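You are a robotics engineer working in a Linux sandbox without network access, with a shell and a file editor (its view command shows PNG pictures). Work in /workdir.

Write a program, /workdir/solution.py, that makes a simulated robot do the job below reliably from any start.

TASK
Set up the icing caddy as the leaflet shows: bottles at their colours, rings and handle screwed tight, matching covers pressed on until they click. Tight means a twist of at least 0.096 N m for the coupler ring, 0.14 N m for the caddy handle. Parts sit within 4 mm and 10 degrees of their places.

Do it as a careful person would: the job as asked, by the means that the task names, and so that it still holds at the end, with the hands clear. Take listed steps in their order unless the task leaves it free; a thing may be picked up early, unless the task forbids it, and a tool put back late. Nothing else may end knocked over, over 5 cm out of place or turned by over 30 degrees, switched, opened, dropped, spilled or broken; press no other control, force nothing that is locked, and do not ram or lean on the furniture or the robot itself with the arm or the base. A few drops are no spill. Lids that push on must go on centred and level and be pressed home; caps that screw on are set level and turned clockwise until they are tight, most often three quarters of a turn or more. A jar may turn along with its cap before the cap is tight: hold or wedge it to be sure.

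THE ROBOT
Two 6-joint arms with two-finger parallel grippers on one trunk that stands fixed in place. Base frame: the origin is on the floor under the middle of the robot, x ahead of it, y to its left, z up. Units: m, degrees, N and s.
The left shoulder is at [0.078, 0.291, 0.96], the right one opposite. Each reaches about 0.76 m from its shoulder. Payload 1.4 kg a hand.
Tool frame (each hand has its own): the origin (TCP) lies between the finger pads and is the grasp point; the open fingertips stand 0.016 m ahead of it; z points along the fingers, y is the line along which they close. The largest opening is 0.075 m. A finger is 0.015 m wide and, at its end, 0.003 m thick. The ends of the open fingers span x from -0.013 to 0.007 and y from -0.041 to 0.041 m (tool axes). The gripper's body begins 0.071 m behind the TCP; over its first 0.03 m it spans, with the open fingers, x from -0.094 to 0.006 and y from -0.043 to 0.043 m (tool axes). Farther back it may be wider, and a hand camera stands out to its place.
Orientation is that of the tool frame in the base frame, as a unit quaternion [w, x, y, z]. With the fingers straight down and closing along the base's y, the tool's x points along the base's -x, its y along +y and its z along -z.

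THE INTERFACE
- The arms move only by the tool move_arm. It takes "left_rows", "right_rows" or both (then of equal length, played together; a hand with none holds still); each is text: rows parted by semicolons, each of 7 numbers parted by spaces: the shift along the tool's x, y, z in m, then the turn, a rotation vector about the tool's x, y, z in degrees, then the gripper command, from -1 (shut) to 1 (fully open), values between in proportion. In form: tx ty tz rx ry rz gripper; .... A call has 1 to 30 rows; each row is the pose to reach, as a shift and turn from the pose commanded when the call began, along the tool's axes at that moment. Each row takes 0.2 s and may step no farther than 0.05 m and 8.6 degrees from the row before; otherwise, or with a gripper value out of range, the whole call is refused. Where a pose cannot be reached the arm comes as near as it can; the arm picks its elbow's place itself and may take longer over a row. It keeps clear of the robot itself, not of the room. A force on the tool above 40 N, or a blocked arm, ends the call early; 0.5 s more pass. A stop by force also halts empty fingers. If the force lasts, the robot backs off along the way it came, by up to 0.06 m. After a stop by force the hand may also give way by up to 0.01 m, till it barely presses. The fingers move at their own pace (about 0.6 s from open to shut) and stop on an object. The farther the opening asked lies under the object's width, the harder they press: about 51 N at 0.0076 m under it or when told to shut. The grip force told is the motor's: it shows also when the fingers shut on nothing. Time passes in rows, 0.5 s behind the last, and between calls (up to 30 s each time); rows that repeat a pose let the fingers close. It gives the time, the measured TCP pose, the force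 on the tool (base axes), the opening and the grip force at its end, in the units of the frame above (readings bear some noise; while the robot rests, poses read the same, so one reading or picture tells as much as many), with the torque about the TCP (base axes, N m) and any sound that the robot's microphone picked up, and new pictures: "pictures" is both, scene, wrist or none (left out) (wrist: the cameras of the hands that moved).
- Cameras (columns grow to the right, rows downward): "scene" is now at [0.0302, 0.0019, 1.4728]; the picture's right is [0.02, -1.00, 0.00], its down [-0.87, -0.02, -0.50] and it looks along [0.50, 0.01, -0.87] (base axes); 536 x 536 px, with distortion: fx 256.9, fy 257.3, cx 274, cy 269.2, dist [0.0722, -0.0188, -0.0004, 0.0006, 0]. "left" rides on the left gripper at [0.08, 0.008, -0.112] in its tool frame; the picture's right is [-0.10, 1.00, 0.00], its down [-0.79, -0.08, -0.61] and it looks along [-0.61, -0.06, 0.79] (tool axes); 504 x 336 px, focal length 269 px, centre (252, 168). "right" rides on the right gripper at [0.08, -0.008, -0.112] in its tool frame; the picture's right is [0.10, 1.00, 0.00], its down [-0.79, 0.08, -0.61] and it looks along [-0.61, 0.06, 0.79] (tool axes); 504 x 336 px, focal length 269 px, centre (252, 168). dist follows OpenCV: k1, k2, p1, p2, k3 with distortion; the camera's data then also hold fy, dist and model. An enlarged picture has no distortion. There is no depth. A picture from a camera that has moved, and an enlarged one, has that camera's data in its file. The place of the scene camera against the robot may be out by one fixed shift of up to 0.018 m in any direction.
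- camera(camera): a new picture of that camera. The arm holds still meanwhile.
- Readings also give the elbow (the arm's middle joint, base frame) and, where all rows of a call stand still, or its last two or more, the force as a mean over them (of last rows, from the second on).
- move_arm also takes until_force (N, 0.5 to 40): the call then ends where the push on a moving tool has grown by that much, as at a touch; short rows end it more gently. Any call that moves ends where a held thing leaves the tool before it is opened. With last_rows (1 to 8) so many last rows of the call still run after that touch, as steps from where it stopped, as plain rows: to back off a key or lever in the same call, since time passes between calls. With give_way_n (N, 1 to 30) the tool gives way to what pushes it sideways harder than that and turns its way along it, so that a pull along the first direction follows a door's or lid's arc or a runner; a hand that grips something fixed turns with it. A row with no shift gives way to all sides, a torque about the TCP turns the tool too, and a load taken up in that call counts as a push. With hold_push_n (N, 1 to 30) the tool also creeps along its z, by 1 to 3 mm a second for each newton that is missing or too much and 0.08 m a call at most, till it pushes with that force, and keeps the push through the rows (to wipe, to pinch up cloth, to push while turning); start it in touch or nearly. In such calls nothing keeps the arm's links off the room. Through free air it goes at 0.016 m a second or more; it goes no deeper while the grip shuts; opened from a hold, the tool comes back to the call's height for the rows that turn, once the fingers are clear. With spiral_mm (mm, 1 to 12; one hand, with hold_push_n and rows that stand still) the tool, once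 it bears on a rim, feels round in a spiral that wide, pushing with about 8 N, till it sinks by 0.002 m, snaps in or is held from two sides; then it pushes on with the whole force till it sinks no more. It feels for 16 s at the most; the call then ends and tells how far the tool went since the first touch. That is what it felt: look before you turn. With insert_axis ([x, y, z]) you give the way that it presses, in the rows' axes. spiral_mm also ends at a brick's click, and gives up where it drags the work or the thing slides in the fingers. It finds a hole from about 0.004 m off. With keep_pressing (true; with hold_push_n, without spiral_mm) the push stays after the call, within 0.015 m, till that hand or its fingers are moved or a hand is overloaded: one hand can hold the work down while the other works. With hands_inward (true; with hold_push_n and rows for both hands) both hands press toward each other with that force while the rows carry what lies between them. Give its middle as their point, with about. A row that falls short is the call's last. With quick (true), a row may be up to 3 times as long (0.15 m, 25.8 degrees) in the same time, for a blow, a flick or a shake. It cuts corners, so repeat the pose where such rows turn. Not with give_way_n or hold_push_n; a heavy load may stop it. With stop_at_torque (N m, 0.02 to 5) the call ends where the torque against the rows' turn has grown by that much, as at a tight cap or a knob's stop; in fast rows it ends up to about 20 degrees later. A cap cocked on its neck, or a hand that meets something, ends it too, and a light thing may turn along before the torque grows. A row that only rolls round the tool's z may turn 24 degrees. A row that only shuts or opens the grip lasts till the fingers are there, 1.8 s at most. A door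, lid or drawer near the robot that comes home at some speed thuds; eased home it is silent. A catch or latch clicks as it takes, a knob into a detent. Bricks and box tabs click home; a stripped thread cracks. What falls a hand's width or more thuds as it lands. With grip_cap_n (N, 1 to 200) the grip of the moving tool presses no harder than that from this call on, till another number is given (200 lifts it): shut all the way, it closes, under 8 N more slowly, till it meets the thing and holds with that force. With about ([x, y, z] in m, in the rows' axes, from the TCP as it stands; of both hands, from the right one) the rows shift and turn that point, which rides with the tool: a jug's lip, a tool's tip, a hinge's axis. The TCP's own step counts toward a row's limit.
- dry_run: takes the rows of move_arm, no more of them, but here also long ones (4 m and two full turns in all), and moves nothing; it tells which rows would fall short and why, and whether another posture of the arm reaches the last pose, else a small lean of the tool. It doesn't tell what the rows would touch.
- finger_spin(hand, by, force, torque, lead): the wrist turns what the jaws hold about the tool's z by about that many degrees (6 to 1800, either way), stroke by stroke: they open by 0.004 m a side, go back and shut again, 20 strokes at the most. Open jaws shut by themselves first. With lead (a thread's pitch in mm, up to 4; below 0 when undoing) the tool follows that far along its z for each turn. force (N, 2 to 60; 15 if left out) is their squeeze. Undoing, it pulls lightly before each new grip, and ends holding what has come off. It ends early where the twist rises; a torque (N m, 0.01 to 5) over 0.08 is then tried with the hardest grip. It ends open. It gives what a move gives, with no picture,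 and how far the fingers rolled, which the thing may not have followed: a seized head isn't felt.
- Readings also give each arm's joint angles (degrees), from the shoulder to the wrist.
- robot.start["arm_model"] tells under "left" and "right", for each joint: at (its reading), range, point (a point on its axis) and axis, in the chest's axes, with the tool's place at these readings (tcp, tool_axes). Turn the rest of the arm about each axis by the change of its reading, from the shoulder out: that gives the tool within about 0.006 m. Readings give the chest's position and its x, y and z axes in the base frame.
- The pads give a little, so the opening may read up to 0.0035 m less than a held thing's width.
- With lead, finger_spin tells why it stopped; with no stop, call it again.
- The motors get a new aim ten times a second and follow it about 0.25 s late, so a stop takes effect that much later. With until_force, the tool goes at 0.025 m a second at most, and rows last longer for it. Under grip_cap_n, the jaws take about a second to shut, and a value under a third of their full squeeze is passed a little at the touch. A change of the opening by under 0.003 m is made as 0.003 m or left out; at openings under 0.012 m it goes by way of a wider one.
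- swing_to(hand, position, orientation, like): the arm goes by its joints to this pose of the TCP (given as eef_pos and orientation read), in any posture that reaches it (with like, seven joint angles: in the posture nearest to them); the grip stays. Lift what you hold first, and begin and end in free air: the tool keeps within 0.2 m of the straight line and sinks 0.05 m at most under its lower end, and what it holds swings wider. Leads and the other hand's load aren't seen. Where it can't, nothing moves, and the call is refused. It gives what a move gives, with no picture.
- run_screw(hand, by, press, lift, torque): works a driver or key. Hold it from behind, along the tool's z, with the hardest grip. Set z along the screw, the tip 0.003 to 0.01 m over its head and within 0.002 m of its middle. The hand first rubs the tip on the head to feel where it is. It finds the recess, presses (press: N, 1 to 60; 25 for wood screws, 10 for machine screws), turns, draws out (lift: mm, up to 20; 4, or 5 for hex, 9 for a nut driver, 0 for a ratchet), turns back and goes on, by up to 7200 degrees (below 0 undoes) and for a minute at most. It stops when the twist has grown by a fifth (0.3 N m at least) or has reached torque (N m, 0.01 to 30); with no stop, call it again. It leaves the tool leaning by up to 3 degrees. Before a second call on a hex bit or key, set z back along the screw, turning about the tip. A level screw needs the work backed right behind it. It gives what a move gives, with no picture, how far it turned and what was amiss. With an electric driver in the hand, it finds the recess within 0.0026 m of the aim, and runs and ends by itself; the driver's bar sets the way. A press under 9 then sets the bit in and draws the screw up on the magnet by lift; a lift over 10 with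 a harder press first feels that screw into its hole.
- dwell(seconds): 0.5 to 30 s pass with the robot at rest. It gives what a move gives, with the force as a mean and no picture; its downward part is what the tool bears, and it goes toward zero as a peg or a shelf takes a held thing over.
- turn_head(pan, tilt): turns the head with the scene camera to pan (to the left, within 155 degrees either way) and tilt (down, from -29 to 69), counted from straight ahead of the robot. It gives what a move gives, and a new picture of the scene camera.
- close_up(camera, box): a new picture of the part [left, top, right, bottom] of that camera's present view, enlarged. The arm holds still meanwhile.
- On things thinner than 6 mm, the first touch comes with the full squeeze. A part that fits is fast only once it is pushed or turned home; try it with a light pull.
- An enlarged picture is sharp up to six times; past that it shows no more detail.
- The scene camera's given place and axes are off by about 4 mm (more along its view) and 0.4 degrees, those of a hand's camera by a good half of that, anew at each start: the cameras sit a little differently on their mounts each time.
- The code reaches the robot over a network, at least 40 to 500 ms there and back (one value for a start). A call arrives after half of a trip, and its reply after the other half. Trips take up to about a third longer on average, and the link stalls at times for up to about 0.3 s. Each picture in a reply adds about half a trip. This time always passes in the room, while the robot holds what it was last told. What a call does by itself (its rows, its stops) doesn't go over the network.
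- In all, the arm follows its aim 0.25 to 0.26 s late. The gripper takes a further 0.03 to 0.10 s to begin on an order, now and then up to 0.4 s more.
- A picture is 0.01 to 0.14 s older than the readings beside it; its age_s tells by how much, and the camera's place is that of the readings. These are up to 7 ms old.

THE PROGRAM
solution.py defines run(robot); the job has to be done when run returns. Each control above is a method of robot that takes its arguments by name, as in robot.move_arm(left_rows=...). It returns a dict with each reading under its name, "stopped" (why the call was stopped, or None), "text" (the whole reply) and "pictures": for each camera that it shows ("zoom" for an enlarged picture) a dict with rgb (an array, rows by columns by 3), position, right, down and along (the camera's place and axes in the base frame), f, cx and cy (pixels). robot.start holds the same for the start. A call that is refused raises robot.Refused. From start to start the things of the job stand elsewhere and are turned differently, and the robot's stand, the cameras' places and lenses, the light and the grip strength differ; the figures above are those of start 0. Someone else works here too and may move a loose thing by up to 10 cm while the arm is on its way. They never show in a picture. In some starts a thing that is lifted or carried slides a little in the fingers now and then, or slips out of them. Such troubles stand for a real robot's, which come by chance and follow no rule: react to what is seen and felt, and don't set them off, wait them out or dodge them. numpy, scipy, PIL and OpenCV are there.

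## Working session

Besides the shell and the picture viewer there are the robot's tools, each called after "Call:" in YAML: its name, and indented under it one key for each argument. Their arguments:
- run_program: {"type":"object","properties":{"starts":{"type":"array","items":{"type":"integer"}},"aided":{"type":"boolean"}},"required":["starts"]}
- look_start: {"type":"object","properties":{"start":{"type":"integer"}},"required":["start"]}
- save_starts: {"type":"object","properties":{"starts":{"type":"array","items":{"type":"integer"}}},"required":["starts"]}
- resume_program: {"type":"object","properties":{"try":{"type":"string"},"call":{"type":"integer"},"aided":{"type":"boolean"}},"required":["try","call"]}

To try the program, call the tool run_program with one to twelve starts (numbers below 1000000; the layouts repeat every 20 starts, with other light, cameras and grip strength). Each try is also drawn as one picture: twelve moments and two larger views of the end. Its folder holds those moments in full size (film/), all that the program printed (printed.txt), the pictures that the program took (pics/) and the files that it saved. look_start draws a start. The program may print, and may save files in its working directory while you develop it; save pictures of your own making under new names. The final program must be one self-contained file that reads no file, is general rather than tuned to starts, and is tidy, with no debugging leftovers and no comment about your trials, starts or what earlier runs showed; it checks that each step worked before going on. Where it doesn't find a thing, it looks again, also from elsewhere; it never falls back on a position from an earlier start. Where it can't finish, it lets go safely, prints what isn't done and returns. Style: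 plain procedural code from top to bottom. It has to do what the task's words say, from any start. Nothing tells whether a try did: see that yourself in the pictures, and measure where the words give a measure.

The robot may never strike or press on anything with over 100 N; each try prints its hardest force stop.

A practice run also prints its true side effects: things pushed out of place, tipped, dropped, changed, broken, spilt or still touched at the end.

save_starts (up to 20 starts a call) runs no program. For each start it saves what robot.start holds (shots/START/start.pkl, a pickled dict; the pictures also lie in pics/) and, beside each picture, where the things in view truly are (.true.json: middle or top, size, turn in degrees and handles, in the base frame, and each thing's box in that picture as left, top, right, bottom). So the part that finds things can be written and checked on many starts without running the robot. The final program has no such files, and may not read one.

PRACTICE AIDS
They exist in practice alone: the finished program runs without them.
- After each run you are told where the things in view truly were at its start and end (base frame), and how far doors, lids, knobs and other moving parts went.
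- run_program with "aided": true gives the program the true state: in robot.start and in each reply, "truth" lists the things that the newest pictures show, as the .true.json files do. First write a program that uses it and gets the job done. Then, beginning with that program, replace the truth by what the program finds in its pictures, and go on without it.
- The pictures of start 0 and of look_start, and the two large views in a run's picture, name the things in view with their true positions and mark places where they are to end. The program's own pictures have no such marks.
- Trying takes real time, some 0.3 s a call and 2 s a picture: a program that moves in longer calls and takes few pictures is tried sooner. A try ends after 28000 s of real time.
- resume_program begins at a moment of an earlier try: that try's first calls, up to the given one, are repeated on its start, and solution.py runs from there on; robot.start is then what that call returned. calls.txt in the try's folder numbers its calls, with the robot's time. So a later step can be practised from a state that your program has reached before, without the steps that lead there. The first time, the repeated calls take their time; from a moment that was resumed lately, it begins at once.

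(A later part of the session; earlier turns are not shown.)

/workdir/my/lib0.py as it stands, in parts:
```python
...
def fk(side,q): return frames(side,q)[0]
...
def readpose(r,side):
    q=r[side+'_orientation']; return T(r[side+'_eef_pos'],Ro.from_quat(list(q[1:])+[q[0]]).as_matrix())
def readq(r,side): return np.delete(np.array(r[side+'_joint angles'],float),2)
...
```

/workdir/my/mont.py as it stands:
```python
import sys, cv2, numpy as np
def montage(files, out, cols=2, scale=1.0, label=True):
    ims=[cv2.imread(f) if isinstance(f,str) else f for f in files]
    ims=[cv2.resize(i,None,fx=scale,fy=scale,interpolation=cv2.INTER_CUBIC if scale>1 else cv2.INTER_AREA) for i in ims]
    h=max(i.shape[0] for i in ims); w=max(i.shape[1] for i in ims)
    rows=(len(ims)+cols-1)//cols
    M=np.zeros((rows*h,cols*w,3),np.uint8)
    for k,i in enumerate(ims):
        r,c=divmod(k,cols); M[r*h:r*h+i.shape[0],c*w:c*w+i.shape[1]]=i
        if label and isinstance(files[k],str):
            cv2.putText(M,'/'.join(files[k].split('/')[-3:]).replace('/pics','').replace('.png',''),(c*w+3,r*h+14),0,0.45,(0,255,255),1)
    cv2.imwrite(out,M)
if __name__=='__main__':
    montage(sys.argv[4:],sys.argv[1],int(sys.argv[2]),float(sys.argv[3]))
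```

View /workdir/my/a.png

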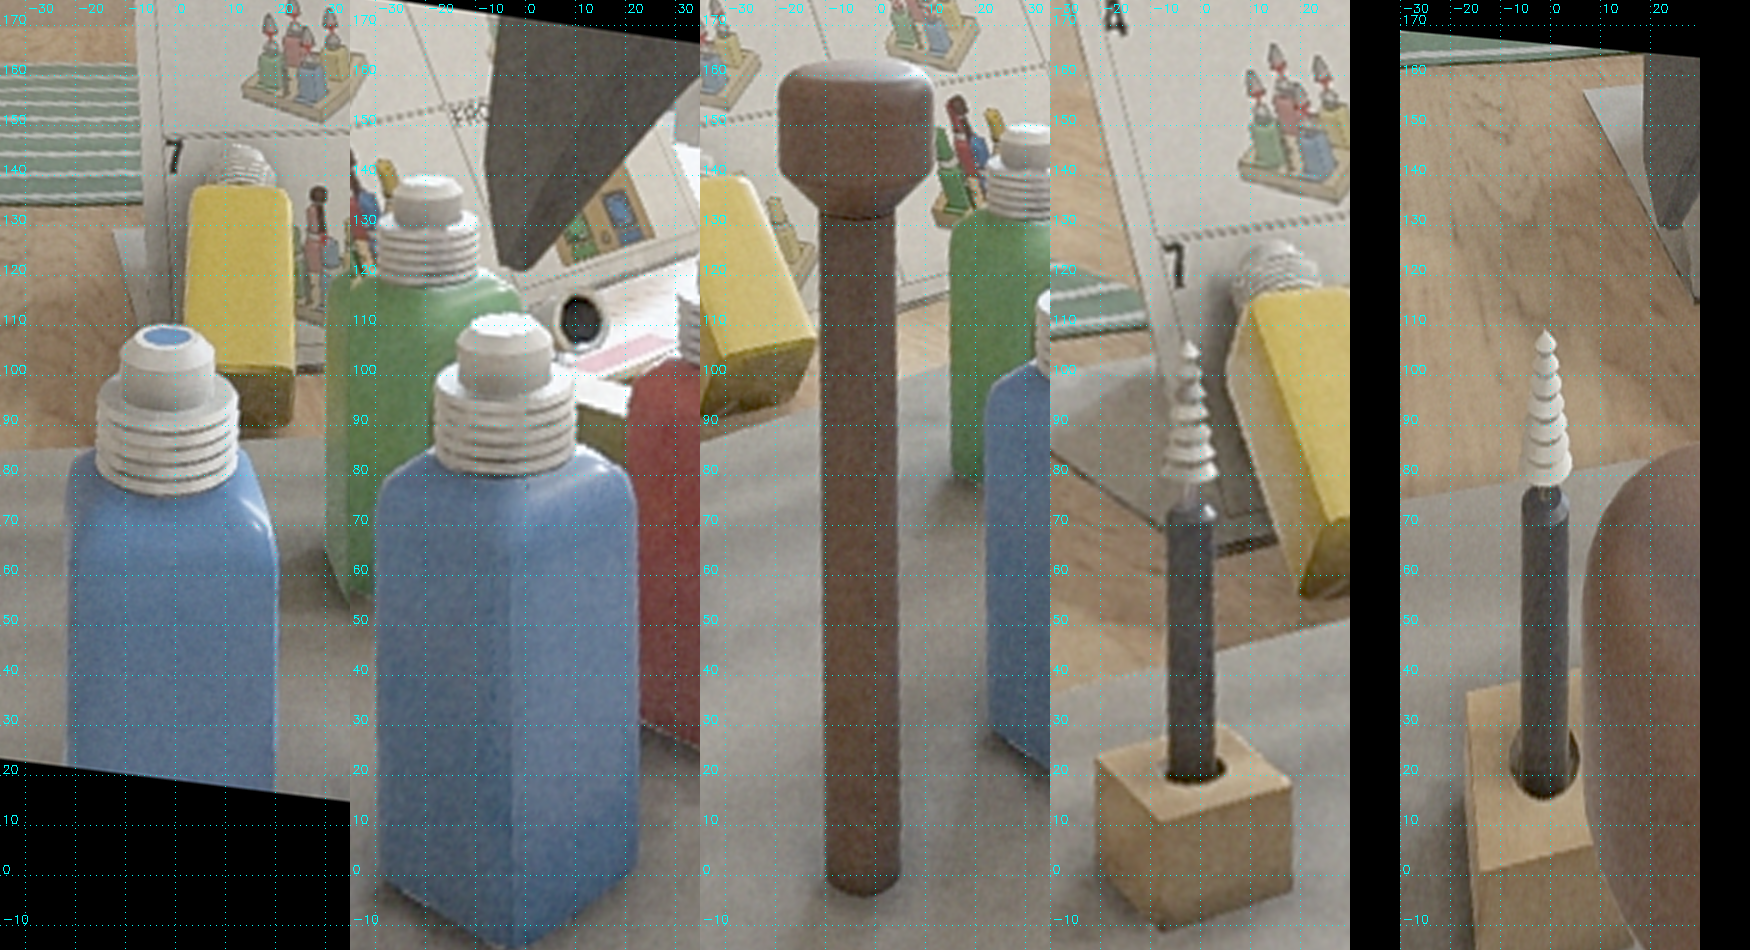

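```bash
mkdir -p /workdir/my/src; cd /workdir/my/src; cat > a_head.py <<'EOF'
"""Sets up the icing caddy: brush, bottles, tips, rings, covers and handle, in the leaflet's order.

All poses are 4 x 4 matrices in metres. The world frame is the base frame as the head camera sees it.
A part's frame lies in the middle of its foot with z along its axis; the caddy's lies in the middle of its top.
"""
from types import SimpleNamespace as Record

import cv2
import numpy as np
from scipy.spatial import ConvexHull
from scipy.spatial.transform import Rotation

MM = 0.001
DEG = np.pi / 180
UP = np.array([0.0, 0.0, 1.0])
SIDES = {"left": 1, "right": -1}

state = Record()


class Trouble(Exception):
    """A step did not work; the caller looks again and tries anew."""


# ---------------------------------------------------------------- poses

def pose(position=(0, 0, 0), axes=np.eye(3)):
    position, axes = np.asarray(position, float), np.asarray(axes, float)
    out = np.zeros(np.broadcast_shapes(position.shape[:-1], axes.shape[:-2]) + (4, 4))
    out[..., :3, :3], out[..., :3, 3], out[..., 3, 3] = axes, position, 1
    return out


def turn(vector):
    vector = np.array(vector, float)
    return Rotation.from_rotvec(vector.reshape(-1, 3)).as_matrix().reshape(vector.shape + (3,))


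def turn_vector(axes):
    return Rotation.from_matrix(axes).as_rotvec()


def inverse(frame):
    return np.linalg.inv(frame)


def apply(frame, points):
    return np.asarray(points) @ np.swapaxes(frame[..., :3, :3], -1, -2) + (
        frame[:3, 3] if frame.ndim == 2 else frame[..., None, :3, 3])


def shifted(frame, shift):
    return pose(shift) @ frame


def turned(frame, vector, pivot):
    axes = turn(vector)
    return pose(pivot - axes @ pivot, axes) @ frame


def unit(vector):
    return vector / (np.linalg.norm(vector, axis=-1, keepdims=True) + 1e-12)


def norm(vector):
    return np.linalg.norm(vector, axis=-1)


def between(a, b):
    """The shortest turn that lays direction a on direction b."""
    axis = np.cross(a, b)
    return unit(axis) * np.arctan2(norm(axis), a @ b)


def tilt_of(frame):
    return np.arccos(np.clip(frame[2, 2], -1, 1))


EOF
cat > b_shapes.py <<'EOF'
# ---------------------------------------------------------------- shapes

def sections(rows, count, stretch):
    """Cross-sections (height, half width[, corner radius]) in mm, as rings of points."""
    angle = (np.arange(count) + 0.5) * 2 * np.pi / count
    cos, sin = np.cos(angle), np.sin(angle)
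    rings = []
    for row in rows:
        height, half, corner = row[0], row[1], row[-1]
        rings.append(np.column_stack([np.sign(cos) * (half - corner) + corner * cos,
                                      np.sign(sin) * (half - corner + stretch) + corner * sin,
                                      np.full(count, height)]))
    return np.array(rings) * MM


def strokes(start, end, first, second, sharp, spacing):
    """Samples of straight edges: point, direction, the normals of the two faces, sharpness."""
    length = norm(end - start)
    count = np.maximum(np.round(length / spacing), 1).astype(int)
    edge = np.repeat(np.arange(len(start)), count)
    share = (np.arange(len(edge)) - (np.cumsum(count) - count)[edge] + 0.5) / count[edge]
    table = np.column_stack([start, unit(end - start), first, second, sharp])[edge]
    table[:, :3] += (end - start)[edge] * share[:, None]
    return table[length[edge] > 0.2 * MM]


def loft_edges(rows, stretch, spacing):
    rings = sections(rows, 12 if rows[0][-1] < 1 < rows[0][1] else 40 if rows[0][1] > 6 else 20, stretch)
    following = np.roll(rings, -1, axis=1)
    faces = unit(np.cross(following[1:] - rings[:-1], rings[1:] - following[:-1]))
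    caps = np.concatenate([np.broadcast_to(-UP, faces[:1].shape), faces, np.broadcast_to(UP, faces[:1].shape)])
    tables = []
    for edge in ((rings, following, caps[:-1], caps[1:]),
                 (rings[:-1], rings[1:], np.roll(faces, 1, axis=1), faces)):
        start, end, first, second = (part.reshape(-1, 3) for part in edge)
        tables.append(strokes(start, end, first, second, (first * second).sum(1) < 0.6, spacing))
    return np.vstack(tables)


def mark(height, facing, half, corner=None, centre=(0, 0), stretch=0, spacing=2 * MM):
    """An outline on a level face: the rim of a hole or of a label."""
    count = 4 if corner == 0 else max(16, 4 * int(half * 0.8))
    ring = sections([(height, half, half if corner is None else corner)], count, stretch)[0]
    ring += np.array([*centre, 0]) * MM
    normal = np.tile(UP * facing, (count, 1))
    return strokes(ring, np.roll(ring, -1, axis=0), normal, normal, np.ones(count), spacing)


def hull_planes(points):
    planes = ConvexHull(points).equations
    return planes[np.unique(planes.round(4), axis=0, return_index=True)[1]]


def solid(lofts, marks=(), stretch=0, spacing=2 * MM):
    """A shape made of convex lofts: edges for the cameras, planes and skin points for clearance."""
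    edges = np.vstack([loft_edges(rows, stretch, spacing) for rows in lofts] + list(marks))
    hulls = [hull_planes(sections(rows, 12, stretch).reshape(-1, 3)) for rows in lofts]
    skin = edges[np.unique(np.round(edges[:, :3] / (9 * MM)), axis=0, return_index=True)[1], :3]
    low, high = edges[:, 2].min(), edges[:, 2].max()
    middle = np.array([0, 0, (low + high) / 2])
    return Record(edges=edges, hulls=hulls, skin=skin, height=high, middle=middle,
                  size=norm(edges[:, :3] - middle).max(), corners=edges[ConvexHull(edges[:, :3]).vertices, :3])


def box(half_x, half_y, low, high, marks=(), spacing=4 * MM):
    return solid([[(low, half_x, 0.1), (high, half_x, 0.1)]], marks, half_y - half_x, spacing)


EOF
cat > d_vision.py <<'EOF'
# ---------------------------------------------------------------- pictures and edge fitting

def project(picture, points):
    local = (points - picture.pose[:3, 3]) @ picture.pose[:3, :3]
    return local[..., :2] / np.maximum(local[..., 2:], 1e-3) * picture.f + picture.centre


def inside(picture, pixels, border=3):
    height, width = picture.lab.shape[:2]
    return (pixels > border).all(-1) & (pixels < [width - border, height - border]).all(-1)


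def sample(image, pixels):
    grid = pixels.reshape(-1, pixels.shape[-2], 2).astype(np.float32) - 0.5
    values = cv2.remap(image, grid, None, cv2.INTER_LINEAR, borderMode=cv2.BORDER_REPLICATE)
    return values.reshape(pixels.shape[:-1] + image.shape[2:])


def make_picture(data, frame, blockers=()):
    rgb = cv2.GaussianBlur(data["rgb"].astype(np.float32) / 255, (0, 0), 0.7)
    return Record(rgb=rgb, lab=cv2.cvtColor(rgb, cv2.COLOR_RGB2Lab), pose=frame, f=data["f"],
                  centre=np.array([data["cx"], data["cy"]]), blockers=list(blockers))


def placed(hulls, frame):
    return [planes @ inverse(frame) for planes in hulls]


def hidden(hulls, eye, points, slack=0.4 * MM):
    """Which points lie behind or in one of the convex hulls, seen from the eye."""
    out = np.zeros(len(points), bool)
    for planes in hulls:
        far = points @ planes[:, :3].T + planes[:, 3] + slack
        near = planes[:, :3] @ eye + planes[:, 3] + slack
        share = near / (near - far + 1e-12)
        enter = np.where(near > 0, share, 0).max(1)
        leave = np.where(far > 0, share, 1).min(1)
        out |= (enter < leave) & ~((near > 0) & (far > 0)).any(1)
    return out


def outline(shape, frame, eye):
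    """The edge samples of a shape that face the eye, in the shape's frame."""
    eye = apply(inverse(frame), eye)
    edges = shape.edges
    first, second = (((eye - edges[:, :3]) * edges[:, k:k + 3]).sum(1) > 0 for k in (6, 9))
    edges = edges[(first != second) | (first & (edges[:, 12] > 0))]
    return edges[~hidden(shape.hulls, eye, edges[:, :3])]


def visible_edges(picture, shape, frame, others):
    """Points of the outline that the picture shows, with their pixels and the normals there."""
    eye = picture.pose[:3, 3]
    edges = outline(shape, frame, eye)
    points = apply(frame, edges[:, :3])
    pixels = project(picture, points)
    along = project(picture, points + edges[:, 3:6] @ frame[:3, :3].T * MM) - pixels
    keep = inside(picture, pixels) & (norm(along) > 0.25 * picture.f * MM / norm(points - eye))
    keep[keep] = ~hidden(picture.blockers + list(others), eye, points[keep], -0.3 * MM)
    return edges[keep, :3], pixels[keep], unit(along[keep])[:, ::-1] * [1, -1]


def find_edges(picture, pixels, normals, reach):
    """Along each normal, the offset in pixels to the likeliest colour edge, and that edge's strength."""
    steps = np.arange(-np.ceil(reach) - 1, np.ceil(reach) + 1.1, 0.5)
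    lines = pixels[:, None] + steps[:, None] * normals[:, None]
    across = normals[:, None, ::-1] * [1, -1]
    profile = sum(sample(picture.lab, lines + k * across) for k in (-1.5, 0, 1.5)) / 3
    slope = norm(profile[:, 2:] - profile[:, :-2])
    before, here, after = slope[:, :-2], slope[:, 1:-1], slope[:, 2:]
    merit = ((here >= before) & (here > after)) * here / (here + 3) * np.exp(-0.5 * (steps[2:-2] / reach) ** 2)
    row, best = np.arange(len(pixels)), merit.argmax(1)
    before, here, after = before[row, best], here[row, best], after[row, best]
    offset = steps[2:-2][best] + 0.25 * (before - after) / np.minimum(before - 2 * here + after, -1e-6)
    return np.clip(offset, -reach - 1, reach + 1), np.where(merit[row, best] > 0, here, 0)


def edge_terms(picture, shape, frame, pivot, reach, others):
    """Normal equations for a shift of the shape and a turn about the pivot, and how well its edges lie."""
    local, pixels, normals = visible_edges(picture, shape, frame, others)
    if len(local) < 6:
        return np.zeros((6, 6)), np.zeros(6), np.zeros(0)
    points = apply(frame, local)
    depth = (points - picture.pose[:3, 3]) @ picture.pose[:3, 2]
    scale = picture.f / np.median(depth)
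    reach = max(reach * scale, 1.5)
    offset, strength = find_edges(picture, pixels, normals, reach)
    slant = -((pixels - picture.centre) * normals).sum(1)
    push = np.column_stack([normals * picture.f, slant]) / depth[:, None] @ picture.pose[:3, :3].T
    rows = np.column_stack([push, np.cross(points - pivot, push)])
    trust = np.clip((strength - 0.5) / 1.5, 0, 1)
    spread = max(reach / 3, 0.5)
    weight = trust / (1 + (offset / spread) ** 2) / (2 * spread) ** 2
    support = trust * np.exp(-0.5 * (offset / max(0.5 * MM * scale, 0.7)) ** 2)
    return rows.T @ (rows * weight[:, None]), rows.T @ (offset * weight), support


def doubt(shift, tilt, axes=np.eye(3)):
    """Covariance of a pose from standard deviations in mm and degrees along the given axes."""
    deviation = np.r_[np.broadcast_to(shift, 3) * MM, np.broadcast_to(tilt, 3) * DEG]
    basis = np.kron(np.eye(2), axes)
    return basis @ np.diag(deviation ** 2) @ basis.T


def fit(pictures, shape, frame, prior, reach=4 * MM, others=(), pivot=None, start=None):
    """Moves the shape from the expected frame, within the prior, till its edges lie on those in the pictures."""
    pivot = apply(frame, shape.middle) if pivot is None else pivot
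    anchor = apply(inverse(frame), pivot)
    stiffness = np.linalg.inv(prior)
    current = frame if start is None else start
    while True:
        centre = apply(current, anchor)
        change = np.r_[centre - pivot, turn_vector(current[:3, :3] @ frame[:3, :3].T)]
        terms = [edge_terms(picture, shape, current, centre, reach, others) for picture in pictures]
        information = sum(term[0] for term in terms)
        if reach < 0.45 * MM:
            break
        step = np.linalg.solve(information + stiffness, sum(term[1] for term in terms) - stiffness @ change)
        current = shifted(turned(current, step[3:], centre), step[:3])
        reach *= 0.75
    support = np.concatenate([term[2] for term in terms])
    return Record(pose=current, pivot=centre, information=information, count=len(support),
                  support=support.sum() / (len(support) + 3), doubt=np.linalg.inv(information + stiffness))


EOF
cd /workdir; cat > my/dev.py <<'EOF'
import sys,glob,pickle,json,time
sys.path.insert(0,'/workdir/my')
from mont import montage
def load(names=None):
    ns={}
    for f in sorted(glob.glob('/workdir/my/src/*.py')):
        if names is None or f.split('/')[-1][0] in names: exec(compile(open(f).read(),f,'exec'),ns)
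    return ns
import numpy as np, cv2
np.set_printoptions(precision=4,suppress=True,linewidth=180)
def camT(c):
    R=np.column_stack([c['right'],c['down'],c['along']]); u,_,v=np.linalg.svd(R); M=np.eye(4); M[:3,:3]=u@v; M[:3,3]=c['position']; return M
def canvas(pic,k=1,gamma=1): return cv2.resize((np.clip(pic.rgb,0,1)**gamma*255).astype(np.uint8)[...,::-1],None,fx=k,fy=k,interpolation=cv2.INTER_CUBIC)
def dots(im,uv,k=1,col=(255,0,255)):
    for u,v in uv*k:
        if 1<=u<im.shape[1]-1 and 1<=v<im.shape[0]-1: im[int(v-.5):int(v-.5)+2,int(u-.5):int(u-.5)+2]=col
    return im
def crop(im,uv,size):
    c=((uv.min(0)+uv.max(0))/2).astype(int); h=int(max(np.ptp(uv,axis=0).max()*.6,10))
    p=cv2.copyMakeBorder(im,h,h,h,h,cv2.BORDER_CONSTANT); return cv2.resize(p[c[1]:c[1]+2*h,c[0]:c[0]+2*h],(size,size),interpolation=cv2.INTER_AREA)
EOF
cat > my/t.py <<'EOF'
from dev import *
globals().update(load('abd'))
import lib0
L=pickle.load(open('runs/006_start1/log.pkl','rb'))
U=np.array([1e-3,1e-3,1e-3,.01745,.01745,.01745])
CAL={'left':([-.05,-.04,.09,-3.85+.2,.09,-1.4],[-0.76,-0.76,-0.33,-0.42,0.15,0.19],[-.0084,-.0007,-.0018]),'right':([-.2,.6,.42,-1.84-.1,1.02,1.31],[0.25,-3.31,1.87,-0.31,-0.15,-0.11],[.0023,.0003,.0067])}
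pics={'left':[],'right':[]}
for i,(n,k,r,cmd) in enumerate(L):
    if n=='close_up' and k['camera']!='scene':
        side=k['camera']; p=L[i-1][2]; H=inverse(lib0.readpose(p,side))@camT(p['pictures'][side]); o,h,b=CAL[side]; h=np.array(h)*U
        pics[side].append(make_picture(r['pictures']['zoom'],shifted(lib0.fk(side,lib0.readq(p,side)+o)@H@pose(h[:3],turn(h[3:])),b)))
pl,pr=pics['left'][5:],pics['right']
defs=dict(
 tip=(dict(fr=13.5,fh=1.2,r=11.7,h=13,rt=4,hole=3.2),lambda d:solid([[(0,d['fr']),(d['fh'],d['fr'])],[(0,d['r']),(d['h'],d['r']),(38,d['rt'])]],[mark(38,1,d['hole'])]),[(pr[0],[.36,-.208,.754]),(pr[1],[.36,-.208,.754])],['fr']),
 ring=(dict(r=17.6,h=16,rt=16.7,hole=12,top=17),lambda d:solid([[(0,d['r']),(d['h'],d['r']),(d['top'],d['rt'])]],[mark(d['top'],1,d['hole']),mark(d['top'],1,d['rt'])]),[(pr[2],[.485,-.28,.766]),(pr[3],[.485,-.28,.766])],['top']),
 cover=(dict(r=15.5,h=37,rt=13),lambda d:solid([[(0,d['r']),(d['h'],d['r']),(40,d['rt'])]],[mark(40,1,d['rt'])]),[(pr[4],[.555,-.28,.766]),(pr[5],[.555,-.28,.766])],[]),
 bottle=(dict(w=20.5,c=4.5,h1=76,h2=85,w2=15,c2=10,nr=14,nh=99,zr=9.5,zh=107.5,zt=7,disc=4.7,top=110.7),lambda d:solid([[(0,d['w'],d['c']),(d['h1'],d['w'],d['c']),(d['h2'],d['w2'],d['c2'])],[(d['h2'],d['nr']),(d['nh'],d['nr'])],[(d['nh'],d['zr']),(d['zh'],d['zr']),(d['top'],d['zt'])]],[mark(d['top'],1,d['disc'])]),[(p,o) for p in pl[:4] for o in ([.425,.26,.766],[.425,.18,.766])],['top']),
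 handle=(dict(r=7.5,h1=134,h2=142,R=15.3,h3=157,top=162,rt=11),lambda d:solid([[(0,d['r']),(d['h1'],d['r'])],[(d['h1'],d['r']),(d['h2'],d['R']),(d['h3'],d['R']),(d['top']-1.5,d['R']-1.5),(d['top'],d['rt'])]]),[(p,[.425,.33,.766]) for p in pl[:5]],[]),
)
ims=[]
for name,(d,make,views,fixed) in defs.items():
    F=[pose(o) for p,o in views]; sh=make(d)
    for j,(p,o) in enumerate(views):
        c=[fit([p],sh,F[j],doubt(4,.3),4*MM,start=shifted(F[j],p.pose[:3,:2]@np.array([a,b])*MM)) for a in(-8,-4,0,4,8) for b in(-8,-4,0,4,8)]
        F[j]=max(c,key=lambda f:f.support*f.count).pose
    def total(d):
        sh=make(d); fs=[fit([p],sh,pose(o),doubt(4,.3),.8*MM,start=f) for (p,o),f in zip(views,F)]
        t=0
        for (p,o),f in zip(views,fs):
            l,px,n=visible_edges(p,sh,f.pose,[])
            if len(l)>30:
                off,s=find_edges(p,px,n,3); t+=np.mean(np.exp(-.5*(off/.8)**2)*np.clip(s/3,0,1))
        return t,[f.pose for f in fs]
    best,F=total(d)
    for step in(.8,.4,.4,.2,.2,.1):
        for k in d:
            if k in fixed: continue
            for s in(step,-step):
                e=dict(d); e[k]+=s*(2 if k[0]=='h' and k!='hole' else 1); t,G=total(e)
                if t>best: best,F,d=t,G,e; break
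    print(name,round(best/len(views),2),{k:round(v,1) for k,v in d.items()},[((f[:3,3]-o)*1000).round(1).tolist() for f,(p,o) in zip(F,views)])
    for (p,o),f in list(zip(views,F))[:4:1 if len(views)<3 else 2]:
        l,px,n=visible_edges(p,make(d),f,[]); ims.append(crop(dots(canvas(p,3,.7),px,3),px*3,330))
montage(ims,'my/a.png',5,1)
EOF
time python3 my/t.py
```

```text
tip 0.8 {'fr': 13.5, 'fh': 1.6, 'r': 11.8, 'h': 14.0, 'rt': 3.2, 'hole': 3.3} [[5.3, -2.2, 4.1], [4.0, -5.2, 3.6]]
ring 0.7 {'r': 16.8, 'h': 14.2, 'rt': 17.1, 'hole': 12, 'top': 17} [[-4.3, -5.7, 7.7], [-0.8, -7.6, 6.9]]
cover 0.65 {'r': 15.8, 'h': 37.0, 'rt': 13.8} [[8.7, -3.3, -1.1], [7.9, -6.8, -4.7]]
bottle 0.76 {'w': 20.5, 'c': 5.6, 'h1': 74.8, 'h2': 85.4, 'w2': 14.2, 'c2': 11.0, 'nr': 14.2, 'nh': 99.7, 'zr': 9.7, 'zh': 107.7, 'zt': 6.8, 'disc': 4.9, 'top': 110.7} [[9.0, 0.7, -6.3], [8.4, 0.4, -6.6], [5.4, 2.3, -3.9], [5.7, 1.3, -4.6], [7.9, -3.3, -2.1], [9.3, -5.8, -2.3], [5.3, -2.3, -3.3], [6.0, -3.8, -4.0]]
handle 0.84 {'r': 7.5, 'h1': 134, 'h2': 142.8, 'R': 15.3, 'h3': 157.8, 'top': 162, 'rt': 11.0} [[-0.9, 1.1, -2.3], [-0.3, 1.3, 0.9], [4.2, 0.3, -1.0], [1.7, 1.3, 1.0], [1.3, 0.9, -3.4]]
real	0m24.983s
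user	0m24.727s
sys	0m0.252s
```

View /workdir/my/a.png

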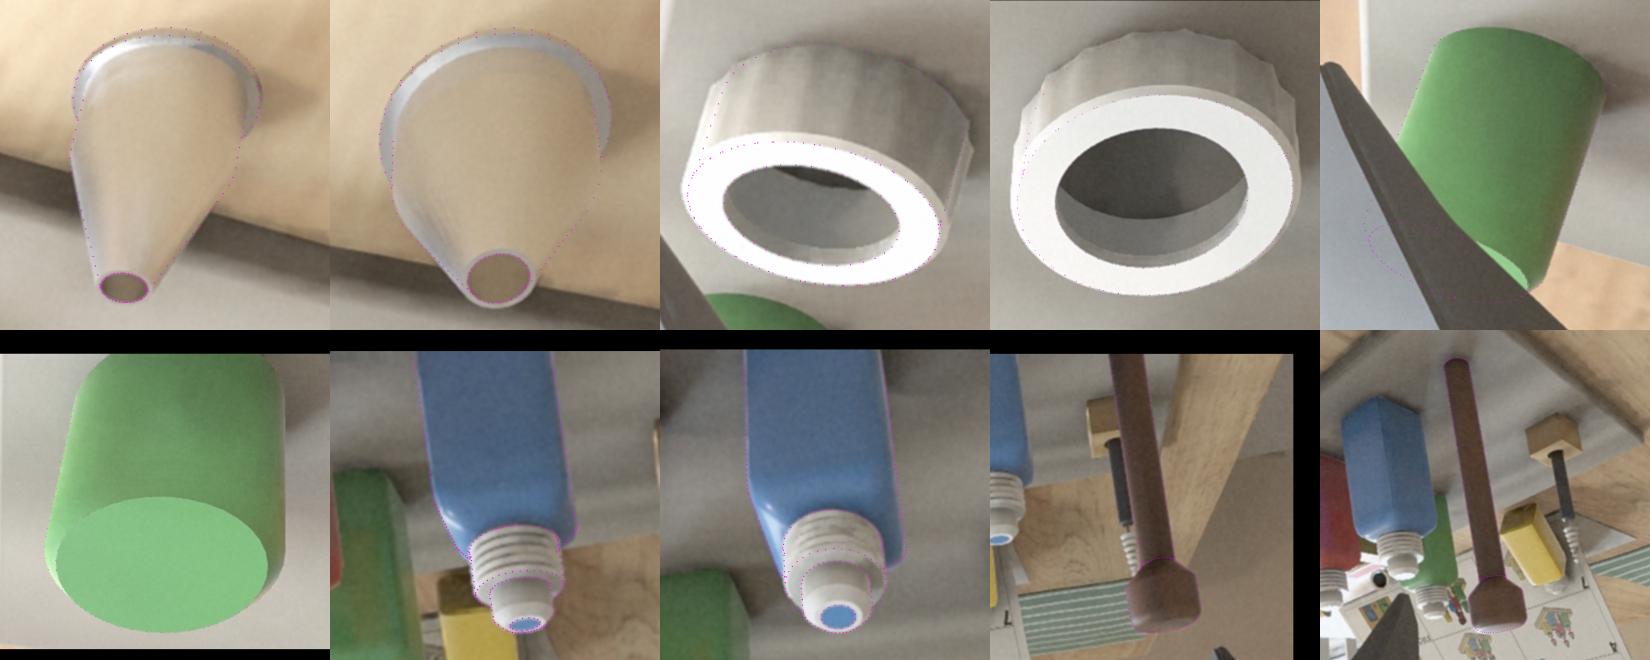

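```bash
cd /workdir && ls -la . my my/src runs | head -100
```

```text
.:
total 40
drwxr-xr-x  7 agent agent 4096 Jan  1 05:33 .
drwxr-xr-x 22 root  root  4096 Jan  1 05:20 ..
drwxr-xr-x  3 agent agent 4096 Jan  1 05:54 my
drwxr-xr-x  2 agent agent 4096 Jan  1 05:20 pics
drwxr-xr-x 20 agent agent 4096 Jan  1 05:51 runs
drwxr-xr-x 22 agent agent 4096 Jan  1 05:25 shots
-rw-r--r--  1 agent agent 5016 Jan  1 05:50 solution.py
drwxr-xr-x  3 agent agent 4096 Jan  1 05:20 start0

my:
total 879256
drwxr-xr-x 3 agent agent      4096 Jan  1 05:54 .
drwxr-xr-x 7 agent agent      4096 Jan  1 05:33 ..
-rw-r--r-- 1 agent agent   1139200 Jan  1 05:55 a.png
-rw-r--r-- 1 agent agent   3872257 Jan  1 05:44 b.png
-rw-r--r-- 1 agent agent 447573592 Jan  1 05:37 cal.pkl
-rw-r--r-- 1 agent agent 447681086 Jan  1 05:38 cal2.pkl
-rw-r--r-- 1 agent agent      1122 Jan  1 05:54 dev.py
-rw-r--r-- 1 agent agent      1511 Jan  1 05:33 e1.py
-rw-r--r-- 1 agent agent      2481 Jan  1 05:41 e2.py
-rw-r--r-- 1 agent agent      1100 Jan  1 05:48 e3.py
-rw-r--r-- 1 agent agent      1369 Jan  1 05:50 e4.py
-rw-r--r-- 1 agent agent      1358 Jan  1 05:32 kin0.py
-rw-r--r-- 1 agent agent      1882 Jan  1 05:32 kin1.py
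-rw-r--r-- 1 agent agent      3647 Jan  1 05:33 lib0.py
-rw-r--r-- 1 agent agent       689 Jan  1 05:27 list.py
-rw-r--r-- 1 agent agent       824 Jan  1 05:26 mont.py
drwxr-xr-x 2 agent agent      4096 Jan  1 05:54 src
-rw-r--r-- 1 agent agent      3402 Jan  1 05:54 t.py
-rw-r--r-- 1 agent agent      2104 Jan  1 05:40 t2.py
-rw-r--r-- 1 agent agent       729 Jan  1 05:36 v0.py
-rw-r--r-- 1 agent agent      4224 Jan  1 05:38 v1.py

my/src:
total 24
drwxr-xr-x 2 agent agent 4096 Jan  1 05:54 .
drwxr-xr-x 3 agent agent 4096 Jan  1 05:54 ..
-rw-r--r-- 1 agent agent 2087 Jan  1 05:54 a_head.py
-rw-r--r-- 1 agent agent 3515 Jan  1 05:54 b_shapes.py
-rw-r--r-- 1 agent agent 6299 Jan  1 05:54 d_vision.py

runs:
total 80
drwxr-xr-x 20 agent agent 4096 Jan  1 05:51 .
drwxr-xr-x  7 agent agent 4096 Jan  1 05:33 ..
drwxr-xr-x  3 agent agent 4096 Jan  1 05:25 002_start1
drwxr-xr-x  4 agent agent 4096 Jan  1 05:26 003_start1
drwxr-xr-x  4 agent agent 4096 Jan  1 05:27 004_start0
drwxr-xr-x  4 agent agent 4096 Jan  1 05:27 004_start10
drwxr-xr-x  4 agent agent 4096 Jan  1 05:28 004_start2
drwxr-xr-x  4 agent agent 4096 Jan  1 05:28 004_start3
drwxr-xr-x  4 agent agent 4096 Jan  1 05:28 004_start4
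drwxr-xr-x  4 agent agent 4096 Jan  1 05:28 004_start5
drwxr-xr-x  4 agent agent 4096 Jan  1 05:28 004_start6
drwxr-xr-x  4 agent agent 4096 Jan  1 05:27 004_start7
drwxr-xr-x  4 agent agent 4096 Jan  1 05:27 004_start8
drwxr-xr-x  4 agent agent 4096 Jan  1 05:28 004_start9
drwxr-xr-x  4 agent agent 4096 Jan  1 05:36 005_start1
drwxr-xr-x  4 agent agent 4096 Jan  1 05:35 005_start8
drwxr-xr-x  4 agent agent 4096 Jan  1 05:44 006_start1
drwxr-xr-x  4 agent agent 4096 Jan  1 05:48 007_start15
drwxr-xr-x  4 agent agent 4096 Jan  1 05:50 008_start15
drwxr-xr-x  4 agent agent 4096 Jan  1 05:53 009_start15
```

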